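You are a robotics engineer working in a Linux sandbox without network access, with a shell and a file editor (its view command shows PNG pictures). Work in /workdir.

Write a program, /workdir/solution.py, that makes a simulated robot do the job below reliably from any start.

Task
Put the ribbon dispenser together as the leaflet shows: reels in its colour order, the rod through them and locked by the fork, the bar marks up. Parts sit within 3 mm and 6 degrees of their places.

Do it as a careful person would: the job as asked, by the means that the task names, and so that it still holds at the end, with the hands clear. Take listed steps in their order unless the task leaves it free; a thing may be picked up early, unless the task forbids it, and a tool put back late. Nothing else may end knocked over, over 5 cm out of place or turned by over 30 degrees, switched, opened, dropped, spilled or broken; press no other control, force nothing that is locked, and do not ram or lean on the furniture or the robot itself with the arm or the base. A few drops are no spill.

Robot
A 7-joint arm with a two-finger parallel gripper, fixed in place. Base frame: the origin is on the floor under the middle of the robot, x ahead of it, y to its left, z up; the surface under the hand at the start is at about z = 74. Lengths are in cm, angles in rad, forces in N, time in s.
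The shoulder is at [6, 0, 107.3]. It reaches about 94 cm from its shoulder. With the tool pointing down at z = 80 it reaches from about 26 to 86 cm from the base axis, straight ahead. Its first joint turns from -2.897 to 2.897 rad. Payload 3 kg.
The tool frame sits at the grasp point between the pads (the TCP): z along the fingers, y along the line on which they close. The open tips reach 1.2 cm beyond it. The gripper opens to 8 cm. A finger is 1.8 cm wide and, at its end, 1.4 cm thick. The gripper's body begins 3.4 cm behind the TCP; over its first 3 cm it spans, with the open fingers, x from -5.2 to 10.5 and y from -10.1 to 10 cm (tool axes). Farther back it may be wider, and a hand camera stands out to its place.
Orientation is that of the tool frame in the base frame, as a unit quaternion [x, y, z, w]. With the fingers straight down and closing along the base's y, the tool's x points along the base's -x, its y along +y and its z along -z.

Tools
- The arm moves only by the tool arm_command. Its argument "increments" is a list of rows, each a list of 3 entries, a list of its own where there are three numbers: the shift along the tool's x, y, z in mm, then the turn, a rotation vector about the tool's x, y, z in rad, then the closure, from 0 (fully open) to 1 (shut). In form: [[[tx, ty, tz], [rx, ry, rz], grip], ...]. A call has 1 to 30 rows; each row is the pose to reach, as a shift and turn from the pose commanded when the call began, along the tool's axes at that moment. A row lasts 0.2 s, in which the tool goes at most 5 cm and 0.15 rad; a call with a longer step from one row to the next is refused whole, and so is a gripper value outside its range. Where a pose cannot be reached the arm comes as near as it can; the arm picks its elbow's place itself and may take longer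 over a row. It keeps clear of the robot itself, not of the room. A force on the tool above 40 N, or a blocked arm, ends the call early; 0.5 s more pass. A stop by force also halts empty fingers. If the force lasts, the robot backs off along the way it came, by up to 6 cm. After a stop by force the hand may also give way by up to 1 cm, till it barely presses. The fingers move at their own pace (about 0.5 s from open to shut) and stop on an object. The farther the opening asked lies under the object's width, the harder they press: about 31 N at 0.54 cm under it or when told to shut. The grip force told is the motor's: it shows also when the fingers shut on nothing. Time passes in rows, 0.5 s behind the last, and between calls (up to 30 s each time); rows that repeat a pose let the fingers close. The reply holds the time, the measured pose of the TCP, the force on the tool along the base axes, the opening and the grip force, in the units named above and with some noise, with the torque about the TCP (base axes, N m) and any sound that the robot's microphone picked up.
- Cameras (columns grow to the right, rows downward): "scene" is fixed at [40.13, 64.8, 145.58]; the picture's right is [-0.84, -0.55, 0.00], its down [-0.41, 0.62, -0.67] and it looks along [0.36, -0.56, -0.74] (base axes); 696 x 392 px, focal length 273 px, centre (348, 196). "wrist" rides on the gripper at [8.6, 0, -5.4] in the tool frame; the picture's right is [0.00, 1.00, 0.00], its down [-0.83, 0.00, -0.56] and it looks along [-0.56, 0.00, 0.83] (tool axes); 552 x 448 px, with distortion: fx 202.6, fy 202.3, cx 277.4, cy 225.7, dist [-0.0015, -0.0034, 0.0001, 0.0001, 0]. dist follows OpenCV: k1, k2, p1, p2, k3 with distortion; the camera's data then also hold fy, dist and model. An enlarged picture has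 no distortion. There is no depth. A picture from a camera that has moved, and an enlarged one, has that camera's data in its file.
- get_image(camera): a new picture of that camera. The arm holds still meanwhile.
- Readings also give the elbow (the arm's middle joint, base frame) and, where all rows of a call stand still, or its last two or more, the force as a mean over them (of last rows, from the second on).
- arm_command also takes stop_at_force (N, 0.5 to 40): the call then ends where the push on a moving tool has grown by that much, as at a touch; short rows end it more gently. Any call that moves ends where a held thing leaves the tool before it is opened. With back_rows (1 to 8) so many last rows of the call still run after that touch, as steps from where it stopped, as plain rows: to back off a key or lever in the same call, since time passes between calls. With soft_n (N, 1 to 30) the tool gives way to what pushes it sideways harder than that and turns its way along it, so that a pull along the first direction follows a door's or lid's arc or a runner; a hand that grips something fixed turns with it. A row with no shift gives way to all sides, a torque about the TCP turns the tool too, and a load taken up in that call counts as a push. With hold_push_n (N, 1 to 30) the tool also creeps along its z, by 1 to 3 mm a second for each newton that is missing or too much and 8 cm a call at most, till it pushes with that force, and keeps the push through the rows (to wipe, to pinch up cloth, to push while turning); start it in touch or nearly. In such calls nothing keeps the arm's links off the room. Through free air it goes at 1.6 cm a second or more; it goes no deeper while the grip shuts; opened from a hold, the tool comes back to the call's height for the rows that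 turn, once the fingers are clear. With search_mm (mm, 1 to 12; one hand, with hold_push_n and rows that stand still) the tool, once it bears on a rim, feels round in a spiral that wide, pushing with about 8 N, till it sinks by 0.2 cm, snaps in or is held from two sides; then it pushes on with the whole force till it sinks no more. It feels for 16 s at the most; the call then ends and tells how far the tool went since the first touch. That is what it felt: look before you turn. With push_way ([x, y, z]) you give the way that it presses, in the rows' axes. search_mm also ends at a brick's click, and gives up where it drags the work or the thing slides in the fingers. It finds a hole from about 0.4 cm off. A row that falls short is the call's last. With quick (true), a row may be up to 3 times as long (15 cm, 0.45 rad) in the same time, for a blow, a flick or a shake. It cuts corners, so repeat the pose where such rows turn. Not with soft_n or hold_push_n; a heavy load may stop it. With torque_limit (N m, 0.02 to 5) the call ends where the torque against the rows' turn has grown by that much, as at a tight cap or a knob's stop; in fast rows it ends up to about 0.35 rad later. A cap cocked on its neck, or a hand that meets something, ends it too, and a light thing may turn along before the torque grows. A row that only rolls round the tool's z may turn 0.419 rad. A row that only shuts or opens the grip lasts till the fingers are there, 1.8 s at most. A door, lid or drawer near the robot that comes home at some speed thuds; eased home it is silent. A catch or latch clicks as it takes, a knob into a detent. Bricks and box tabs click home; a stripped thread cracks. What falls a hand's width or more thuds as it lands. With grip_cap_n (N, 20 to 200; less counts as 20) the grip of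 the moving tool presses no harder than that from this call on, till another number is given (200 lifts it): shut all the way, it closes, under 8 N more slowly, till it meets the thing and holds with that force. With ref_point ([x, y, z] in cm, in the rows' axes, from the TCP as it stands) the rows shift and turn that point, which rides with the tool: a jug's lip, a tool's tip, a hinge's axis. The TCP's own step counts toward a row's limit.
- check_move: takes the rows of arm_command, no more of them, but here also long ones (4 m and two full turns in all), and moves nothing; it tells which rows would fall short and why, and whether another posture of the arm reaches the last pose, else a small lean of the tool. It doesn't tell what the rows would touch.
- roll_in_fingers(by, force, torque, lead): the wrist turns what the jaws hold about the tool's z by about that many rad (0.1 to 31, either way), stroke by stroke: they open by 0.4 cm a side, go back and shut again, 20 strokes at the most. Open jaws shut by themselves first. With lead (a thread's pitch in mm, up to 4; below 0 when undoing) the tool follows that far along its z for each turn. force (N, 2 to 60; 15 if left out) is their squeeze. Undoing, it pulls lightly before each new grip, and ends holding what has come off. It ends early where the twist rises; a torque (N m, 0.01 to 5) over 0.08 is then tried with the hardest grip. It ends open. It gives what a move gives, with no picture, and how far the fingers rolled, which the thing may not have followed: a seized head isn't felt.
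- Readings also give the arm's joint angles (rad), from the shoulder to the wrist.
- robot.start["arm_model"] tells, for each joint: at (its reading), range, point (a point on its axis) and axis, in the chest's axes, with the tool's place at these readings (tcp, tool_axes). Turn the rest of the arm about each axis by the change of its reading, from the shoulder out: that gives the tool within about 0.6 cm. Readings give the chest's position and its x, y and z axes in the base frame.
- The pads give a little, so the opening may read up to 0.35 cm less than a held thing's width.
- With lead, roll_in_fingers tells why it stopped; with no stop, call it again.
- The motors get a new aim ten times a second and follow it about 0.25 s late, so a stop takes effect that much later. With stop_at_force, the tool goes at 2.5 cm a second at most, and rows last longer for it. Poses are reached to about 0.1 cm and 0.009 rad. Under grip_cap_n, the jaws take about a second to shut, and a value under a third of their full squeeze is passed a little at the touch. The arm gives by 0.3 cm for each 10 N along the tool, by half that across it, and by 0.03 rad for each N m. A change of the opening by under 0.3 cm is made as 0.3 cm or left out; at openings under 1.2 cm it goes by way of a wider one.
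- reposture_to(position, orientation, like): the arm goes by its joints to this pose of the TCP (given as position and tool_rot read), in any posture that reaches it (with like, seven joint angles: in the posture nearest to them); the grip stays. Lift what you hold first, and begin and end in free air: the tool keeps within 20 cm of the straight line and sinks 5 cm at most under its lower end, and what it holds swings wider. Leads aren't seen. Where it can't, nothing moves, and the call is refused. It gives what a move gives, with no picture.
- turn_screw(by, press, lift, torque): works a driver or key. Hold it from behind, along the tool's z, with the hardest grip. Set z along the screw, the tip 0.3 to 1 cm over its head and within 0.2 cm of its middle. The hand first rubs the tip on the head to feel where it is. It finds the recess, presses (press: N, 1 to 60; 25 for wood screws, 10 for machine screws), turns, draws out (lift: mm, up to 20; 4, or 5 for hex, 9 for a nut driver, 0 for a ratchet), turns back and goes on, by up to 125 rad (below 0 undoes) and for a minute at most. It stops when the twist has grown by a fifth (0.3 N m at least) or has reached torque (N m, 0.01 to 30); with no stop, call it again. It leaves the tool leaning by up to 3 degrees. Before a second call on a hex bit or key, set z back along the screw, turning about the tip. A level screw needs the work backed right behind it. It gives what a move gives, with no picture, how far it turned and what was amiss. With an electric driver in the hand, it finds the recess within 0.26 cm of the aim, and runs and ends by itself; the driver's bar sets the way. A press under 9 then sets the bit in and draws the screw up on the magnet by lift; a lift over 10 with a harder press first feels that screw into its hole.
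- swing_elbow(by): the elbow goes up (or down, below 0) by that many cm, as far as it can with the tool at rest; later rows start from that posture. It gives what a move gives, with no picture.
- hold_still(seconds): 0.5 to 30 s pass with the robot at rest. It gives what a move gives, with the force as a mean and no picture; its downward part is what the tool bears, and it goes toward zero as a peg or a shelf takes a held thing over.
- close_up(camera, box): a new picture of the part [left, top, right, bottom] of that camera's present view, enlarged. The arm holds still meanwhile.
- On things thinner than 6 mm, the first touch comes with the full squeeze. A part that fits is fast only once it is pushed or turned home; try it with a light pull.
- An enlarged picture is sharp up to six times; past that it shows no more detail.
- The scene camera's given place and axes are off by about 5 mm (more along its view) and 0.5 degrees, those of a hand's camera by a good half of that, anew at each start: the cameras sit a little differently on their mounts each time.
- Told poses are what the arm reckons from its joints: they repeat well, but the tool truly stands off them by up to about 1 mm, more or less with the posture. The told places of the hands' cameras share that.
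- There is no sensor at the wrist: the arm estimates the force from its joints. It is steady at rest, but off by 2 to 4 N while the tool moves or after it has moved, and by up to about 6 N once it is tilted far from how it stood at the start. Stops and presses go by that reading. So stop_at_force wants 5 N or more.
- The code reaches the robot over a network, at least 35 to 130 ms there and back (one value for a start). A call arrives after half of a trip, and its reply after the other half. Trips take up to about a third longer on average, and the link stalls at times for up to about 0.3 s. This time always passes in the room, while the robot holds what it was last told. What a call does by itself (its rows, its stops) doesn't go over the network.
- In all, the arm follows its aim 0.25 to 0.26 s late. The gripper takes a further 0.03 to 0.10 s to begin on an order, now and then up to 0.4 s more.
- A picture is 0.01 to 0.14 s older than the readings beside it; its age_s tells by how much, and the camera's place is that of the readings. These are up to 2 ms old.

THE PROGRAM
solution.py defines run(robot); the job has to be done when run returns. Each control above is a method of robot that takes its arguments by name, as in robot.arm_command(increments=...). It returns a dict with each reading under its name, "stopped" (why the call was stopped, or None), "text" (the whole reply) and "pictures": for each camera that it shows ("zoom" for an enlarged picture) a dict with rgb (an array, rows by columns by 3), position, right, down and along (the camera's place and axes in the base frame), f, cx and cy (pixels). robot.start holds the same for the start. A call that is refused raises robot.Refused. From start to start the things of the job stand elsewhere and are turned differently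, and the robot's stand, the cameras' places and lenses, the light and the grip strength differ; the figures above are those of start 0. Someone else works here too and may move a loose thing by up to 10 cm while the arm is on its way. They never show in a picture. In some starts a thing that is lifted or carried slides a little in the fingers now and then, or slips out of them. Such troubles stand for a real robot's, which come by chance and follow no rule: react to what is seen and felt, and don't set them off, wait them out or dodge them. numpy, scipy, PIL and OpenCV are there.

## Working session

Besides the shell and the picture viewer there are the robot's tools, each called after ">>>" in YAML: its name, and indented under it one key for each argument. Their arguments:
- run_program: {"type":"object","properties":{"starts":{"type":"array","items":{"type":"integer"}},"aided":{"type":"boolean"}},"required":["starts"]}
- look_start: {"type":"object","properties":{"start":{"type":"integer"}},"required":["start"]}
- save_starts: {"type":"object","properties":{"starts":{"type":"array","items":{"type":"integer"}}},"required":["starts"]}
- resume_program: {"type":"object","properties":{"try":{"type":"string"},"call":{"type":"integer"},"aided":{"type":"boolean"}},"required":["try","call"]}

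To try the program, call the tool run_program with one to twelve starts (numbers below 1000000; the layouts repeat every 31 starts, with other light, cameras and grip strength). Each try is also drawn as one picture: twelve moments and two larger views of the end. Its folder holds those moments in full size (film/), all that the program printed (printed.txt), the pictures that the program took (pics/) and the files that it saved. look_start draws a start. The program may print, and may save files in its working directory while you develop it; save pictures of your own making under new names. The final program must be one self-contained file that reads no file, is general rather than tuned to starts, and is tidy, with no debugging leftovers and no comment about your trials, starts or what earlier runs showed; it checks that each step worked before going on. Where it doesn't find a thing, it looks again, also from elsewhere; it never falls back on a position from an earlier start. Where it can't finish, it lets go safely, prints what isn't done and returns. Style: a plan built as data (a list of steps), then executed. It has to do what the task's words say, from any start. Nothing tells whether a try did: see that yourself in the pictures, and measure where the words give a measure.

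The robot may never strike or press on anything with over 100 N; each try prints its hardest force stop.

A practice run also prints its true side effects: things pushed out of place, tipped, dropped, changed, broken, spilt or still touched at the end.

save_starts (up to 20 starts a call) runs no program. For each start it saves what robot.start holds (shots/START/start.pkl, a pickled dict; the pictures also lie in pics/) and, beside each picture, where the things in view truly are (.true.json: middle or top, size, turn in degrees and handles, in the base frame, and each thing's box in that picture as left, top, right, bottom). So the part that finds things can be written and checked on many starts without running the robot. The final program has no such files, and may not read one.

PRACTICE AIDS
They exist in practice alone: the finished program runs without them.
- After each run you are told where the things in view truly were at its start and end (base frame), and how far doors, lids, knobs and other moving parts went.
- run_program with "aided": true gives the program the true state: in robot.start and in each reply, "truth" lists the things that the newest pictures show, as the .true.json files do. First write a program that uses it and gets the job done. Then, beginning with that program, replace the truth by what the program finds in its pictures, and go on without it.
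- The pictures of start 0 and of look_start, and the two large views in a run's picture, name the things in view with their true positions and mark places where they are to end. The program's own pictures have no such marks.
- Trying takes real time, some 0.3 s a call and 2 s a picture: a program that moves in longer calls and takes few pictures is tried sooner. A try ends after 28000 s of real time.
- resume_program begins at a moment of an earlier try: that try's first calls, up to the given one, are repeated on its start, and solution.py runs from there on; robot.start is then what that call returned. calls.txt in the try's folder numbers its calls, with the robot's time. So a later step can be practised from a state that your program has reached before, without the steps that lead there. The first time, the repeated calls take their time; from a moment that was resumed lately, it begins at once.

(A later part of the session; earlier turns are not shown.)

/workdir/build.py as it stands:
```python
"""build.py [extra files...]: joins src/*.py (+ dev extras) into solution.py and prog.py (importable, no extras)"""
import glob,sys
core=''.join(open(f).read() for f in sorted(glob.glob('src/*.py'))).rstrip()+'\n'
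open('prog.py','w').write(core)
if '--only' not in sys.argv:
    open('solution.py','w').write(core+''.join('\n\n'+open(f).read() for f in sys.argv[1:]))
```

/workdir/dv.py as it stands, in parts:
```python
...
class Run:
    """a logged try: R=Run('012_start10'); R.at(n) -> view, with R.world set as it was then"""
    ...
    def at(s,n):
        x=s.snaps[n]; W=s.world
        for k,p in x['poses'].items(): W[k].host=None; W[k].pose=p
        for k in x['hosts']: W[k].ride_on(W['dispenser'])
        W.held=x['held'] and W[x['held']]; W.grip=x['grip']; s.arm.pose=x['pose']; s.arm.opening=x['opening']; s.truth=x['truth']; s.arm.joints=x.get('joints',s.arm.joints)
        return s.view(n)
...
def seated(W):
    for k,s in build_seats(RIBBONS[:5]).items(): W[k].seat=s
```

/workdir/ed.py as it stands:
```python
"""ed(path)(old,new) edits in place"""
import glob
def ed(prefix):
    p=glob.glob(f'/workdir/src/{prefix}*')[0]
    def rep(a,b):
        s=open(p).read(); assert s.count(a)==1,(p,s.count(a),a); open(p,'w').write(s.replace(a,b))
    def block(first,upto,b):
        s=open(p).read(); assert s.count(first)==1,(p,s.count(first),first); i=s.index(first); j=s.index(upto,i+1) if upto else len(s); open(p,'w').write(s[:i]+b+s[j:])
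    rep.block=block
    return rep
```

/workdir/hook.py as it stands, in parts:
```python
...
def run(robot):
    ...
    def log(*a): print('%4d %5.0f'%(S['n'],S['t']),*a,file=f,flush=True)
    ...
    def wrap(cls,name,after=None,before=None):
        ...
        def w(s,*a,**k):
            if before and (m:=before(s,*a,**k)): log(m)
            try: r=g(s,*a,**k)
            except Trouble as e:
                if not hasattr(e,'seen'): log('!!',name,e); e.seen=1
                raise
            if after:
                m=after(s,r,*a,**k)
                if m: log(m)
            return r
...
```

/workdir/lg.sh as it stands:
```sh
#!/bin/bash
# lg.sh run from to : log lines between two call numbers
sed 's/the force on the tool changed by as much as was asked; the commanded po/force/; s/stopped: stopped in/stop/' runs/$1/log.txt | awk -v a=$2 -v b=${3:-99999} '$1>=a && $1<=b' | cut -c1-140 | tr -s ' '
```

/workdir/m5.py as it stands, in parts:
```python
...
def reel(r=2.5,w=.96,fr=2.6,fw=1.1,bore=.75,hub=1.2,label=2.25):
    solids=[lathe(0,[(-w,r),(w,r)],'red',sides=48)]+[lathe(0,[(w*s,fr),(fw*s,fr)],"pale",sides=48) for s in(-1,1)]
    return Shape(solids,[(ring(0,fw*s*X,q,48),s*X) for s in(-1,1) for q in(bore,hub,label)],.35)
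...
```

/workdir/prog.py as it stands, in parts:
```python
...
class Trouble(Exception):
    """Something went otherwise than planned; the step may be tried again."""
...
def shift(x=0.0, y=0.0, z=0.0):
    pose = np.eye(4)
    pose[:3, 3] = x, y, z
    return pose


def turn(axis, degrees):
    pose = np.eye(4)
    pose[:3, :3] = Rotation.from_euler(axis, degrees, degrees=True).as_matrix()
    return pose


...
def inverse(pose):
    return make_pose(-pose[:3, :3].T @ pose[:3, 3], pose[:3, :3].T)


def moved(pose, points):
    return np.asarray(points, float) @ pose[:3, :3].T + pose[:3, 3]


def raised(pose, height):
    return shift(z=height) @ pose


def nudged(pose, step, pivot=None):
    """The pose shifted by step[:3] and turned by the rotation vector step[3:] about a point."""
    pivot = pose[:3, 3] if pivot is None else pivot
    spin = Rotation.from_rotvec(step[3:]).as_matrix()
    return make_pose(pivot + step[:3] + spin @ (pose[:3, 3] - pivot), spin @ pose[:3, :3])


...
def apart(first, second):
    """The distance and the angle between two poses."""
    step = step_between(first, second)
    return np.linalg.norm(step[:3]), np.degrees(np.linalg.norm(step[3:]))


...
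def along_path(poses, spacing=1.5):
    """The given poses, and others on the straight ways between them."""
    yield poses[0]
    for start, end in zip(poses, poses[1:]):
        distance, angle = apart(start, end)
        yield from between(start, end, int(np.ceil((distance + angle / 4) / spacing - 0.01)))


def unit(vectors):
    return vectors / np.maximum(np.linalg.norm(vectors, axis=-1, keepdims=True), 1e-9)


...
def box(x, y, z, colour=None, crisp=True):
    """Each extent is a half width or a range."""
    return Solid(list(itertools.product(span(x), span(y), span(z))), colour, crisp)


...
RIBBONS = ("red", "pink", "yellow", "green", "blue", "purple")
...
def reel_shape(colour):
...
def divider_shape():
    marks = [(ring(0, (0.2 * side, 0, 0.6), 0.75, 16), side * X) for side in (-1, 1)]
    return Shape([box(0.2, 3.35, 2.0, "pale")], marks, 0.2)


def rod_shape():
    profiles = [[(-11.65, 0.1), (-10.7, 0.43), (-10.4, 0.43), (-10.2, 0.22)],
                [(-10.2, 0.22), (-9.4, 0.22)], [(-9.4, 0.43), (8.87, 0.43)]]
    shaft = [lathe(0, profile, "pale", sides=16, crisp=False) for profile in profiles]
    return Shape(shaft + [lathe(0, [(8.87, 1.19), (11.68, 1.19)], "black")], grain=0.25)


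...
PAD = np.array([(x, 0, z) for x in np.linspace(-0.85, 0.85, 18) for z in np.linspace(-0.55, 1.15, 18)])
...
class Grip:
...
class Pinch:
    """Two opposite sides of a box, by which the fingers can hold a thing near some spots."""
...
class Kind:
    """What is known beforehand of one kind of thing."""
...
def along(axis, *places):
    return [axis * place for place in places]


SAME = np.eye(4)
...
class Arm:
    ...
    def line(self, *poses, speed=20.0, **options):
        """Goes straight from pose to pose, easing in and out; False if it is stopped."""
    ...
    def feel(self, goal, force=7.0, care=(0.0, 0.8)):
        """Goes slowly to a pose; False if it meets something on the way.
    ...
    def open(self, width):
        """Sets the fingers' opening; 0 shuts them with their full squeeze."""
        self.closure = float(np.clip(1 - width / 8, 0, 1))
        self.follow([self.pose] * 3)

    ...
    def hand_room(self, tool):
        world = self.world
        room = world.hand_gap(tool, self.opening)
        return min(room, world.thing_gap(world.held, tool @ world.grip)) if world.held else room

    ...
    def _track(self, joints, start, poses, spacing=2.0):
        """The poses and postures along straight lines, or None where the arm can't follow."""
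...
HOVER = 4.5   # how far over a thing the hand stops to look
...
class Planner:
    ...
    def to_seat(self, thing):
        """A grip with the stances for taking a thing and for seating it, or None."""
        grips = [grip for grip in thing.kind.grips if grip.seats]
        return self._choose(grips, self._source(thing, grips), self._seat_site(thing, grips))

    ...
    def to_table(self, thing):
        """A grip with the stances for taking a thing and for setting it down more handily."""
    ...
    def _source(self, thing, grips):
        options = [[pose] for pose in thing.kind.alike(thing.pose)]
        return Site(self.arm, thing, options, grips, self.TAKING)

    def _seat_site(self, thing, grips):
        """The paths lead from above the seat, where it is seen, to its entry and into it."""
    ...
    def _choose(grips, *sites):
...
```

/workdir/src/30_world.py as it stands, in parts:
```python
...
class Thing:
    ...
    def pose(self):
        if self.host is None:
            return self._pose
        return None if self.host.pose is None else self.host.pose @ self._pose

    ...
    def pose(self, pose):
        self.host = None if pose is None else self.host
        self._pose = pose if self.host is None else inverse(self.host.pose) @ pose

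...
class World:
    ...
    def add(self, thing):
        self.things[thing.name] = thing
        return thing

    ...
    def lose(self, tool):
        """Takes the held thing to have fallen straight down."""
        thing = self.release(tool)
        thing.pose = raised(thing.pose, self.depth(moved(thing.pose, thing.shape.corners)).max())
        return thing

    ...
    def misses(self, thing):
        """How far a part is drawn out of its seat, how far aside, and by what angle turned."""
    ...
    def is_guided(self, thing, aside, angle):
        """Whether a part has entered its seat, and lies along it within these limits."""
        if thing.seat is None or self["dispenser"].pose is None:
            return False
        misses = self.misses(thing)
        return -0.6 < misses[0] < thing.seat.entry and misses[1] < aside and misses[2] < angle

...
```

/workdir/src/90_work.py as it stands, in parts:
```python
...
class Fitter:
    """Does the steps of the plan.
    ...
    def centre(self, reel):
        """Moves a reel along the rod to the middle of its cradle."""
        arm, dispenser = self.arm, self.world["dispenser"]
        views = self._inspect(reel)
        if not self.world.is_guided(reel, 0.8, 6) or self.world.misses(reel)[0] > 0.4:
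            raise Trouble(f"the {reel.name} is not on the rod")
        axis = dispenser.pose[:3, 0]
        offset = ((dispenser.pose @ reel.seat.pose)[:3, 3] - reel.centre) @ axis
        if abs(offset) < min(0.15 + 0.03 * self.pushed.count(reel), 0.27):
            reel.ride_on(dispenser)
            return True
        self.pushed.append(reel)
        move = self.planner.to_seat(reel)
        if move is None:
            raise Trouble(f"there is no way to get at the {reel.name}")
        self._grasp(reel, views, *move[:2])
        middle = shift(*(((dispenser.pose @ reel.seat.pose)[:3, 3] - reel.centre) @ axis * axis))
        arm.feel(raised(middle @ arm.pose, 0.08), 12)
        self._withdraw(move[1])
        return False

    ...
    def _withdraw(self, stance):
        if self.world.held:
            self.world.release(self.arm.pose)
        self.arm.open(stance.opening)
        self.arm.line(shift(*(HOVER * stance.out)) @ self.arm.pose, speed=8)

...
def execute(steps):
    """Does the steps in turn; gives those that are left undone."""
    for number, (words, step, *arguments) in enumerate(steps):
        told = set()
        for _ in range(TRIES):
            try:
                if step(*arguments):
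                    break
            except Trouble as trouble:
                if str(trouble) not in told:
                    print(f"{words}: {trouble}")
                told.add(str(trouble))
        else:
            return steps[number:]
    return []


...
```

```bash
cd /workdir && grep -H -i "slipped\|has slid" runs/01[2-9]_*/log.txt | cut -c1-130; ./lg.sh 019_start49 85 135
```

```text
runs/013_start10/log.txt:  83   144 !! _insert the divider 2 has slid in the fingers
runs/013_start10/log.txt: 377   645 !! _take the rod has slipped out of the fingers
runs/014_start10/log.txt:  36    68 !! _insert the divider 1 has slid in the fingers
runs/014_start10/log.txt: 278   458 !! _insert the rod has slid in the fingers
runs/014_start4/log.txt: 319   551 !! _insert the rod has slid in the fingers
runs/014_start7/log.txt:  38    77 !! _insert the divider 1 has slid in the fingers
runs/014_start7/log.txt: 132   223 !! _insert the divider 4 has slipped out of the fingers
runs/015_start0/log.txt: 385   691 !! _set_down the rod has slipped out of the fingers
runs/015_start0/log.txt: 410   738 !! _set_down the rod has slipped out of the fingers
runs/015_start0/log.txt: 434   786 !! _set_down the rod has slipped out of the fingers
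runs/015_start1/log.txt: 365   667 !! _insert the fork has slid in the fingers
runs/015_start12/log.txt:  36    83 !! _insert the divider 1 has slid in the fingers
runs/015_start6/log.txt: 364   664 !! _set_down the rod has slipped out of the fingers
runs/015_start6/log.txt: 395   726 !! _set_down the rod has slipped out of the fingers
runs/015_start6/log.txt: 504   900 !! _set_down the rod has slipped out of the fingers
runs/015_start6/log.txt: 522   928 !! _set_down the rod has slipped out of the fingers
runs/015_start7/log.txt:  87   164 !! _insert the divider 3 has slipped out of the fingers
runs/015_start7/log.txt: 342   591 !! _insert the rod has slipped out of the fingers
runs/015_start7/log.txt: 357   621 !! _set_down the rod has slipped out of the fingers
runs/015_start7/log.txt: 402   699 !! _take the rod has slipped out of the fingers
runs/016_start11/log.txt: 284   553 !! _set_down the rod has slipped out of the fingers
runs/016_start15/log.txt:  61   133 !! _insert the divider 2 has slid in the fingers
runs/016_start2/log.txt: 281   546 !! _insert the yellow reel has slid in the fingers
runs/016_start5/log.txt: 132   282 !! _insert the divider 4 has slipped out of the fingers
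runs/016_start5/log.txt: 437   853 !! _set_down the fork has slipped out of the fingers
runs/016_start5/log.txt: 451   879 !! _set_down the fork has slipped out of the fingers
runs/016_start5/log.txt: 492   943 !! _take the bar has slipped out of the fingers
runs/019_start32/log.txt: 382   723 !! _insert the fork has slid in the fingers
runs/019_start38/log.txt:  38    96 !! _insert the divider 1 has slid in the fingers
runs/019_start38/log.txt: 373   692 !! _insert the fork has slid in the fingers
runs/019_start49/log.txt: 305   655 !! _set_down the divider 3 has slipped out of the fingers
 85 193 INSTALL divider 2
 89 198 find divider 2 [53.44 43.59 77.38] err[-0.06 -0.01 -0.02] q0.67(e0.82)/1 [87, 89]
 89 198 misses [0.02 0.09 0.26] [-0.07 0.06 0.02]
 89 198 INSTALL divider 3
 93 204 find divider 3 [78.22 35.82 76.79] err[-0.08 0.02 -0.01] q0.93(e0.72)/1 [91, 93]
 93 204 take w6.70 c0.5 -10/0 r0.43
 96 209 confirm [78.24 35.87 76.79] err[-0.06 0.07 -0.01] q0.72(e0.89)
 100 217 took 6.65
 100 217 set down -10/0 r0.45 [50. 15.75 76.97]
 103 224 stop row 9: forces [50.06, 15.75, 78.09] [2.0, -0.8, 3.2]
 105 228 INSTALL divider 3
 113 238 find divider 3 [47.79 17.03 74.17] err[-0.01 0.03 -0.03] q0.61(e0.80)/2 [111, 113]
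 113 238 take w6.70 c0.8 0/-0 r0.10
 116 246 confirm [47.78 17. 74.17] err[-0.02 0. -0.03] q0.75(e0.91)
 120 254 took 6.58
 120 254 set down 0/0 r0.10 [49.83 16.72 75.26]
 122 260 stop row 13: force [49.81, 16.72, 75.27] [2.7, -0.4, 2.3]
 124 263 INSTALL divider 3
 128 267 find divider 3 [49.51 16.15 74.17] err[ 0.01 -0.05 -0.03] q0.52(e0.73)/1 [126, 128]
 128 267 take w6.70 c0.8 0/0 r0.10
 131 276 confirm [49.5 16.16 74.17] err[ 0. -0.04 -0.03] q0.73(e0.91)
 135 285 took 6.58
 135 285 set down 0/0 r0.10 [48.81 16.44 75.26]
```

```bash
cd /workdir && ./lg.sh 016_start5 125 175; echo; ./lg.sh 015_start7 82 125; echo; ./lg.sh 014_start7 128 165
```

```text
 126 270 confirm [73.7 40.42 76.71] err[ 0. -0.08 -0.09] q0.74(e0.91)
 130 278 took 6.65
 130 278 insert 0/-0 r0.45
 131 280 stopped: the held thing left the tool; the commanded pose is now the measured one [64.13, 46.69, 84.51] [-1.1, 2.4, 0.9]
 132 282 !! _insert the divider 4 has slipped out of the fingers
 132 282 INSTALL divider 4
 141 295 find divider 4 [70.19 43.93 77.95] err[ 0.09 -0.07 -0.05] q0.66(e0.82)/2 [139, 141]
 141 295 take w6.70 c0.0 -0/-0 r0.65
 144 300 confirm [70.2 43.94 77.95] err[ 0.1 -0.06 -0.05] q0.55(e0.77)
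 148 308 took 6.61
 148 308 insert -0/0 r0.45
 151 312 grip [-0.05 0.03 0.02] [-0.4 1.6 -0.3] q0.61(e0.79) [ 0.08 -0. -0.1 ]
 151 312 disp [42.14 50.98 73.94] yaw -121.83 q0.43(e0.66)
 153 314 grip [-0.06 0.03 0.01] [-0.5 0.5 -0.4] q0.61(e0.78) [ 0.03 -0.01 -0.07]
 157 321 INSTALL divider 4
 161 326 find divider 4 [39.46 46.66 77.25] err[ 0.06 -0.04 -0.15] q0.75(e0.87)/1 [159, 161]
 161 326 misses [-0.08 0.05 0.07] [-0.03 -0.04 -0.08]
 161 326 INSTALL red reel
 165 332 find red reel [23.18 64.82 77.12] err[ 0.08 0.02 -0.08] q0.78(e0.89)/1 [163, 165]
 165 332 take w5.08 c0.0 0/0 r0.86
 168 339 confirm [23.24 64.86 77.15] err[ 0.14 0.06 -0.05] q0.38(e0.93)
 172 348 took 5.09
 172 348 insert -0/-0 r0.27

 85 161 took 6.64
 85 161 insert 0/0 r0.45
 86 163 stopped: the held thing left the tool; the commanded pose is now the measured one [72.35, -20.08, 85.06] [0.1, 1.3, 0.8]
 87 164 !! _insert the divider 3 has slipped out of the fingers
 87 164 INSTALL divider 3
 96 176 find divider 3 [ 75.5 -20.68 74.57] err[ 0.1 0.02 -0.03] q0.63(e0.80)/1 [94, 96]
 96 176 take w6.70 c0.9 21/-0 r0.16
 99 183 confirm [ 75.5 -20.69 74.53] err[ 0.1 0.01 -0.07] q0.91(e0.96)
 103 191 took 6.60
 103 191 set down -60/0 r0.10 [ 35.94 -36.29 76.53]
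 109 203 stop row 14: force [35.92, -36.3, 76.59] [0.4, 3.2, 3.7]
 111 206 INSTALL divider 3
 117 215 find divider 3 [ 36.81 -36.76 75.98] err[ 0.11 0.04 -0.02] q0.45(e0.67)/1 [115, 117]
 117 215 take w6.70 c0.0 0/0 r0.65
 120 219 confirm [ 36.75 -36.75 75.98] err[ 0.05 0.05 -0.02] q0.44(e0.69)
 124 227 took 6.64
 124 227 insert 0/0 r0.45

 130 219 took 6.64
 130 219 insert 0/0 r0.45
 131 221 stopped: the held thing left the tool; the commanded pose is now the measured one [75.55, -28.99, 84.0] [0.9, 0.6, 0.3]
 132 223 !! _insert the divider 4 has slipped out of the fingers
 132 223 INSTALL divider 4
 136 228 not located divider 4
 144 238 stock, missing []
 150 249 not located divider 4
 160 263 stock, missing []
 165 275 not located divider 4
```

```bash
cd /workdir && cat > /tmp/e1.py <<'EOF'
import sys; sys.path.insert(0,'/workdir')
from ed import ed
r=ed('25')
r.block('PAD = np.array','@dataclass(eq=False)\nclass Grip','''PAD = np.array([(x, 0, z) for x in np.linspace(-0.85, 0.85, 18)
                for z in np.linspace(-0.55, 1.15, 18)])


''')
r.block('    square: bool = False ','@dataclass(eq=False)\nclass Kind','''    leans: range = range(0, 360, 10)        # from where the fingers come; 0 is the thing's top
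    asides: tuple = (-0.45, 0, 0.45)        # how far from the pads' middle a spot may lie
    depths: tuple = (0.3, 0.6, 0.85, 1.1)   # and how far beyond the TCP

    def grips(self):
        low, high = self.sides.corners.min(0), self.sides.corners.max(0)
        closing = [turn("z", -90), SAME, turn("x", 90)][self.axis] @ turn("y", 180)
        choices = itertools.product(self.spots, self.leans, (0, 180), self.asides, self.depths)
        tools = [shift(*spot) @ closing @ turn("y", lean) @ turn("z", flip) @ shift(aside, 0, -depth)
                 for spot, lean, flip, aside, depth in choices]
        pads = np.array([moved(tool, PAD) for tool in tools])
        holds = np.all((pads >= low) & (pads <= high), axis=2).mean(1)
        return [Grip(tool, (high - low)[self.axis], self.cost - np.log(hold), self.seats)
                for tool, hold in zip(tools, holds / holds.max()) if hold > 0.07]


''')
r.block('DIVIDER = Kind(','FORK = Kind(','''SQUARE = {"leans": (0,), "asides": (0,)}
BY_CORNER = {"asides": (-0.9, 0.9), "depths": (1.2,)}   # with the very corners of the fingertips
SLAB = box(0.2, 3.35, 2)
DIVIDER = Kind(
    divider_shape(), "pale", rests=(SAME, turn("y", 90)), twins=(SAME, turn("y", 180)),
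    pinches=(Pinch(1, SLAB, along(Z, 1.2), seats=True, **SQUARE),
             Pinch(1, SLAB, along(Z, 1.2), 0.4, seats=True, leans=(-20, -10, 10, 20), asides=(0,)),
             Pinch(0, SLAB, along(Z, 1.6), 0.6, seats=True, **SQUARE),
             Pinch(1, SLAB, along(Z, -1.2, 0, 1.2), 0.3),
             Pinch(1, SLAB, [(x, 0, z) for x in (-0.09, 0.09) for z in (0, 1)], 0.5, **BY_CORNER),
             Pinch(0, SLAB, [(0, y, z) for y in (-2.4, 0, 2.4) for z in (-1.2, 1.6)], 0.3,
                   depths=(0.4, 0.9))))
REEL_PINCHES = (Pinch(1, box(0.96, 2.54, 0.5), along(X, 0), seats=True, depths=(0.6,), **SQUARE),
                Pinch(1, box(0.96, 2.54, 0.5), along(X, -0.4, 0, 0.4), 0.2, depths=(0.3, 0.6)),
                Pinch(0, box(1.1, 2, 2), along(Z, 1.6), 0.4, **SQUARE))
REELS = {colour: Kind(reel_shape(colour), colour, rests=(SAME, turn("y", 90)), round=True,
                      pinches=REEL_PINCHES) for colour in RIBBONS}
SHAFT = box(8.9, 0.43, 0.3)
ROD = Kind(
    rod_shape(), "black", rests=(turn("y", -2.2),), anchor=10.3 * X, round=True, reversible=False,
    pinches=(Pinch(1, SHAFT, along(X, 7.4, 5, 2.6), seats=True, depths=(0.3,), **SQUARE),
             Pinch(1, SHAFT, along(X, 7.4, 5, 1, -4), 0.2, depths=(0.6, 0.85)),
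             Pinch(1, box((8.9, 11.7), 1.2, 0.4), along(X, 10.3), 0.4, depths=(0.3, 0.6)),
             Pinch(0, box((8.9, 11.7), 0.9, (0.5, 1.2)), [(10.3, 0, 0.9)], 1.0, depths=(0.9,),
                   **SQUARE)))
''')
r('seats=True, square=True, depths=(0.8,)),','seats=True, depths=(0.8,), **SQUARE),')
r('[0 * X], 1.0)))','along(X, 0), 1.0)))')
r=ed('90')
r('''        arrived = arm.line(shift(*(HOVER * stance.out)) @ tool) and arm.feel(tool)
        if arrived:
            arm.open(0)
        if not arrived or abs(arm.opening + 0.05 - grip.width) > 0.33:
            self._withdraw(stance)
            raise Trouble(f"the fingers didn't close on the {part.name}")
        world.held, self.grip = part, grip
''','''        if arm.line(shift(*(HOVER * stance.out)) @ tool):
            arm.feel(tool)
        arrived = apart(arm.pose, tool)[0] < 0.25
        if arrived:
            arm.open(0)
        if not arrived or abs(arm.opening + 0.05 - grip.width) > 0.33:
            self._withdraw(stance)
            raise Trouble(f"the fingers didn't close on the {part.name}")
        world.held, self.grip = part, grip
''')
r('''        arm.feel(raised(stance.tool, -1.0), 5, care=(0, 1.5))
        self._withdraw(stance)
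''','''        for _ in range(3):   # a stop that comes too early may have been no touch
            arm.feel(raised(stance.tool, -1.0), 6, care=(0, 1.5))
            if arm.pose[2, 3] < stance.tool[2, 3] + 0.3:
                break
        self._withdraw(stance)
''')
EOF
python3 /tmp/e1.py && python3 build.py --only && cat > /tmp/t1.py <<'EOF'
import sys; sys.path.insert(0,'/workdir')
from dv import *
R=Run('019_start49'); R.at(113); W=R.world; seated(W)
def st(x): t=x.tool; return '%.0f/%.0f r%.2f'%(np.degrees(np.arcsin(-t[2,0])),np.degrees(np.arcsin(t[2,1])),x.room)
T=W['divider 3']; print(len(DIVIDER.grips))
p0=T.pose
for yaw in range(0,360,45):
    T.pose=nudged(p0,np.r_[0,0,0,0,0,np.radians(yaw)]); t=time.time()
    m=R.planner.to_table(T); print(yaw,m and ('%.2f'%m[0].cost,st(m[1]),st(m[2]),m[0].tool[:3,3]),round(time.time()-t,1))
R.at(93); seated(W); T=W['divider 3']; m=R.planner.to_seat(T); print(m and ('%.2f'%m[0].cost,st(m[1]),st(m[2])))
EOF
python3 /tmp/t1.py
```

```text
5680
0 ('2.82', '-50/0 r0.11', '40/-0 r0.45', array([1.371, 0.   , 1.341])) 0.5
45 ('0.83', '0/-0 r0.10', '0/0 r0.10', array([ 1.1 ,  0.  , -0.75])) 5.8
90 ('2.82', '-50/0 r0.11', '40/-0 r0.45', array([1.371, 0.   , 1.341])) 0.2
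135 ('2.82', '-50/0 r0.11', '40/-0 r0.45', array([1.371, 0.   , 1.341])) 0.2
180 ('2.82', '-50/0 r0.11', '40/-0 r0.45', array([1.371, 0.   , 1.341])) 0.2
225 ('2.82', '-50/0 r0.11', '40/-0 r0.45', array([1.371, 0.   , 1.341])) 0.3
270 ('2.82', '-50/0 r0.11', '40/-0 r0.45', array([1.371, 0.   , 1.341])) 0.4
315 ('2.82', '-50/0 r0.11', '40/-0 r0.45', array([1.371, 0.   , 1.341])) 0.4
None
```

```bash
cd /workdir && cat > /tmp/t1.py <<'EOF'
import sys; sys.path.insert(0,'/workdir')
from dv import *
R=Run('019_start49'); R.at(93); W=R.world; seated(W)
def st(x): t=x.tool; return '%.0f/%.0f r%.2f'%(np.degrees(np.arcsin(-t[2,0])),np.degrees(np.arcsin(t[2,1])),x.room)
T=W['divider 3']; P_=R.planner
for g in [g for g in DIVIDER.grips if g.seats]:
    a=P_._choose([g],P_._source(T,[g])); b=P_._choose([g],P_._seat_site(T,[g]))
    print('%.2f'%g.cost,g.tool[:3,3],g.tool[:3,2],a and st(a[1]),'|',b and st(b[1]))
EOF
python3 /tmp/t1.py
```

```text
0.00 [-0.   0.   1.5] [ 0.  0. -1.] None | -0/0 r0.45
0.19 [-0.   0.   1.8] [ 0.  0. -1.] None | -0/0 r0.45
0.35 [-0.    0.    2.05] [ 0.  0. -1.] None | -0/0 r0.45
0.64 [-0.   0.   2.3] [ 0.  0. -1.] None | -0/0 r0.45
0.00 [-0.   0.   1.5] [ 0.  0. -1.] None | 0/-0 r0.45
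0.19 [-0.   0.   1.8] [ 0.  0. -1.] None | 0/-0 r0.45
0.35 [-0.    0.    2.05] [ 0.  0. -1.] None | 0/-0 r0.45
0.64 [-0.   0.   2.3] [ 0.  0. -1.] None | 0/-0 r0.45
0.41 [-0.103  0.     1.482] [ 0.342  0.    -0.94 ] None | 20/0 r0.30
0.61 [-0.205  0.     1.764] [ 0.342  0.    -0.94 ] None | 20/0 r0.45
0.83 [-0.291  0.     1.999] [ 0.342  0.    -0.94 ] None | 20/0 r0.45
1.08 [-0.376  0.     2.234] [ 0.342  0.    -0.94 ] None | 20/0 r0.45
0.41 [-0.103  0.     1.482] [ 0.342  0.    -0.94 ] None | -20/-0 r0.30
0.61 [-0.205  0.     1.764] [ 0.342  0.    -0.94 ] None | -20/-0 r0.45
0.83 [-0.291  0.     1.999] [ 0.342  0.    -0.94 ] None | -20/-0 r0.45
1.08 [-0.376  0.     2.234] [ 0.342  0.    -0.94 ] None | -20/-0 r0.45
0.40 [-0.052  0.     1.495] [ 0.174  0.    -0.985] None | 10/0 r0.41
0.61 [-0.104  0.     1.791] [ 0.174  0.    -0.985] None | 10/0 r0.45
0.76 [-0.148  0.     2.037] [ 0.174  0.    -0.985] None | 10/0 r0.45
1.05 [-0.191  0.     2.283] [ 0.174  0.    -0.985] None | 10/0 r0.45
0.40 [-0.052  0.     1.495] [ 0.174  0.    -0.985] None | -10/-0 r0.41
0.61 [-0.104  0.     1.791] [ 0.174  0.    -0.985] None | -10/-0 r0.45
0.76 [-0.148  0.     2.037] [ 0.174  0.    -0.985] None | -10/-0 r0.45
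1.05 [-0.191  0.     2.283] [ 0.174  0.    -0.985] None | -10/-0 r0.45
0.40 [0.052 0.    1.495] [-0.174  0.    -0.985] None | -10/-0 r0.41
0.61 [0.104 0.    1.791] [-0.174  0.    -0.985] None | -10/-0 r0.45
0.76 [0.148 0.    2.037] [-0.174  0.    -0.985] None | -10/-0 r0.45
1.05 [0.191 0.    2.283] [-0.174  0.    -0.985] None | -10/-0 r0.45
0.40 [0.052 0.    1.495] [-0.174  0.    -0.985] None | 10/0 r0.41
0.61 [0.104 0.    1.791] [-0.174  0.    -0.985] None | 10/0 r0.45
0.76 [0.148 0.    2.037] [-0.174  0.    -0.985] None | 10/0 r0.45
1.05 [0.191 0.    2.283] [-0.174  0.    -0.985] None | 10/0 r0.45
0.41 [0.103 0.    1.482] [-0.342  0.    -0.94 ] None | -20/-0 r0.30
0.61 [0.205 0.    1.764] [-0.342  0.    -0.94 ] None | -20/-0 r0.45
0.83 [0.291 0.    1.999] [-0.342  0.    -0.94 ] None | -20/-0 r0.45
1.08 [0.376 0.    2.234] [-0.342  0.    -0.94 ] None | -20/-0 r0.45
0.41 [0.103 0.    1.482] [-0.342  0.    -0.94 ] None | 20/0 r0.30
0.61 [0.205 0.    1.764] [-0.342  0.    -0.94 ] None | 20/0 r0.45
0.83 [0.291 0.    1.999] [-0.342  0.    -0.94 ] None | 20/0 r0.45
1.08 [0.376 0.    2.234] [-0.342  0.    -0.94 ] None | 20/0 r0.45
0.60 [-0.   0.   1.9] [ 0. -0. -1.] None | 0/0 r0.45
0.86 [-0.   0.   2.2] [ 0. -0. -1.] None | 0/0 r0.45
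1.20 [-0.    0.    2.45] [ 0. -0. -1.] None | 0/0 r0.45
1.56 [-0.   0.   2.7] [ 0. -0. -1.] None | 0/0 r0.45
0.60 [-0.   0.   1.9] [ 0. -0. -1.] None | -0/-0 r0.45
0.86 [-0.   0.   2.2] [ 0. -0. -1.] None | -0/-0 r0.45
1.20 [-0.    0.    2.45] [ 0. -0. -1.] None | -0/-0 r0.45
1.56 [-0.   0.   2.7] [ 0. -0. -1.] None | -0/-0 r0.45
```

```bash
cd /workdir && sed -i 's/R.at(93)/R.at(96)/' /tmp/t1.py && python3 /tmp/t1.py | grep -v "None |"
```

```text
0.41 [-0.103  0.     1.482] [ 0.342  0.    -0.94 ] 20/-0 r0.65 | 20/0 r0.30
0.61 [-0.205  0.     1.764] [ 0.342  0.    -0.94 ] 20/-0 r0.65 | 20/0 r0.45
0.83 [-0.291  0.     1.999] [ 0.342  0.    -0.94 ] 20/-0 r0.65 | 20/0 r0.45
1.08 [-0.376  0.     2.234] [ 0.342  0.    -0.94 ] 20/-0 r0.65 | 20/0 r0.45
0.41 [-0.103  0.     1.482] [ 0.342  0.    -0.94 ] -20/0 r0.65 | -20/-0 r0.30
0.61 [-0.205  0.     1.764] [ 0.342  0.    -0.94 ] -20/0 r0.65 | -20/-0 r0.45
0.83 [-0.291  0.     1.999] [ 0.342  0.    -0.94 ] -20/0 r0.65 | -20/-0 r0.45
1.08 [-0.376  0.     2.234] [ 0.342  0.    -0.94 ] -20/0 r0.65 | -20/-0 r0.45
0.40 [-0.052  0.     1.495] [ 0.174  0.    -0.985] 10/-0 r0.65 | 10/0 r0.41
0.61 [-0.104  0.     1.791] [ 0.174  0.    -0.985] 10/-0 r0.65 | 10/0 r0.45
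0.76 [-0.148  0.     2.037] [ 0.174  0.    -0.985] 10/-0 r0.65 | 10/0 r0.45
1.05 [-0.191  0.     2.283] [ 0.174  0.    -0.985] 10/-0 r0.65 | 10/0 r0.45
0.40 [-0.052  0.     1.495] [ 0.174  0.    -0.985] -10/0 r0.65 | -10/-0 r0.41
0.61 [-0.104  0.     1.791] [ 0.174  0.    -0.985] -10/0 r0.65 | -10/-0 r0.45
0.76 [-0.148  0.     2.037] [ 0.174  0.    -0.985] -10/0 r0.65 | -10/-0 r0.45
1.05 [-0.191  0.     2.283] [ 0.174  0.    -0.985] -10/0 r0.65 | -10/-0 r0.45
0.40 [0.052 0.    1.495] [-0.174  0.    -0.985] -10/0 r0.65 | -10/-0 r0.41
0.61 [0.104 0.    1.791] [-0.174  0.    -0.985] -10/0 r0.65 | -10/-0 r0.45
0.76 [0.148 0.    2.037] [-0.174  0.    -0.985] -10/0 r0.65 | -10/-0 r0.45
1.05 [0.191 0.    2.283] [-0.174  0.    -0.985] -10/0 r0.65 | -10/-0 r0.45
0.40 [0.052 0.    1.495] [-0.174  0.    -0.985] 10/-0 r0.65 | 10/0 r0.41
0.61 [0.104 0.    1.791] [-0.174  0.    -0.985] 10/-0 r0.65 | 10/0 r0.45
0.76 [0.148 0.    2.037] [-0.174  0.    -0.985] 10/-0 r0.65 | 10/0 r0.45
1.05 [0.191 0.    2.283] [-0.174  0.    -0.985] 10/-0 r0.65 | 10/0 r0.45
0.41 [0.103 0.    1.482] [-0.342  0.    -0.94 ] -20/0 r0.65 | -20/-0 r0.30
0.61 [0.205 0.    1.764] [-0.342  0.    -0.94 ] -20/0 r0.65 | -20/-0 r0.45
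0.83 [0.291 0.    1.999] [-0.342  0.    -0.94 ] -20/0 r0.65 | -20/-0 r0.45
1.08 [0.376 0.    2.234] [-0.342  0.    -0.94 ] -20/0 r0.65 | -20/-0 r0.45
0.41 [0.103 0.    1.482] [-0.342  0.    -0.94 ] 20/-0 r0.65 | 20/0 r0.30
0.61 [0.205 0.    1.764] [-0.342  0.    -0.94 ] 20/-0 r0.65 | 20/0 r0.45
0.83 [0.291 0.    1.999] [-0.342  0.    -0.94 ] 20/-0 r0.65 | 20/0 r0.45
1.08 [0.376 0.    2.234] [-0.342  0.    -0.94 ] 20/-0 r0.65 | 20/0 r0.45
```

```bash
cd /workdir && cat > /tmp/e2.py <<'EOF'
import sys; sys.path.insert(0,'/workdir')
from ed import ed
r=ed('90')
r('''            except Trouble as trouble:
                if str(trouble) not in told:''','''            except Exception as trouble:   # also a refused call must not leave the hand loaded
                if str(trouble) not in told:''')
r('''        if not self.world.is_guided(reel, 0.8, 6) or self.world.misses(reel)[0] > 0.4:
            raise Trouble(f"the {reel.name} is not on the rod")
        axis = dispenser.pose[:3, 0]
        offset = ((dispenser.pose @ reel.seat.pose)[:3, 3] - reel.centre) @ axis
        if abs(offset) < min(0.15 + 0.03 * self.pushed.count(reel), 0.27):
''','''        if not self.world.is_guided(reel, 0.8, 6) or self.world.misses(reel)[0] > 0.4:
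            raise Trouble(f"the {reel.name} is not on the rod")

        def offset():
            return reel.seat.pose[0, 3] - moved(inverse(dispenser.pose), reel.centre)[0]

        if abs(offset()) < min(0.15 + 0.03 * self.pushed.count(reel), 0.27):
''')
r('''        middle = shift(*(((dispenser.pose @ reel.seat.pose)[:3, 3] - reel.centre) @ axis * axis))
        arm.feel(raised(middle @ arm.pose, 0.08), 12)
''','''        arm.feel(shift(*(offset() * dispenser.pose[:3, 0] + 0.08 * Z)) @ arm.pose, 12)
''')
s=open('/workdir/hook.py').read()
s=s.replace('''                raise
            if after:''','''                raise
            except Exception as e:
                if not hasattr(e,'seen'): log('!!! CRASH',traceback.format_exc()); e.seen=1
                raise
            if after:''')
open('/workdir/hook.py','w').write(s)
EOF
python3 /tmp/e2.py && cat build.py && cat > drop.py <<'EOF'
def extra(S,log,wrap):
    take=Fitter._take; done=set(); R={}
    CH={'divi':.6,'rod':1,'fork':1,'bar':1}
    def t(s,part,*a):
        take(s,part,*a)
        if part.name in done: return
        done.add(part.name); arm,W=s.arm,s.world
        rng=R.setdefault(0,np.random.default_rng(int(s.camera.first.rgb.sum())%100000))
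        if rng.random()>CH.get(part.name[:4],.4): return
        for _ in range(20):
            way=moved(turn('z',rng.uniform(-70,70)),unit((W['dispenser'].centre-arm.pose[:3,3])*(1,1,0)))
            goal=shift(*(rng.uniform(1,13)*way+rng.uniform(0,4)*Z))@arm.pose@turn('z',rng.uniform(-20,20))
            if all(arm.hand_room(p)>.3 for p in along_path([arm.pose,goal])) and arm._track(arm.joints,arm.pose,[goal]): break
        else: return
        arm.line(goal); W.lose(arm.pose); arm.open(min(8,arm.opening+1.5)); log('DROPPED',part.name,goal[:3,3])
        raise Trouble('dropped')
    Fitter._take=t
EOF
```

```text
"""build.py [extra files...]: joins src/*.py (+ dev extras) into solution.py and prog.py (importable, no extras)"""
import glob,sys
core=''.join(open(f).read() for f in sorted(glob.glob('src/*.py'))).rstrip()+'\n'
open('prog.py','w').write(core)
if '--only' not in sys.argv:
    open('solution.py','w').write(core+''.join('\n\n'+open(f).read() for f in sys.argv[1:]))
```

```bash
cd /workdir && python3 build.py hook.py drop.py && python3 -c "import ast;ast.parse(open('solution.py').read())"
```

```text
(no output)
```

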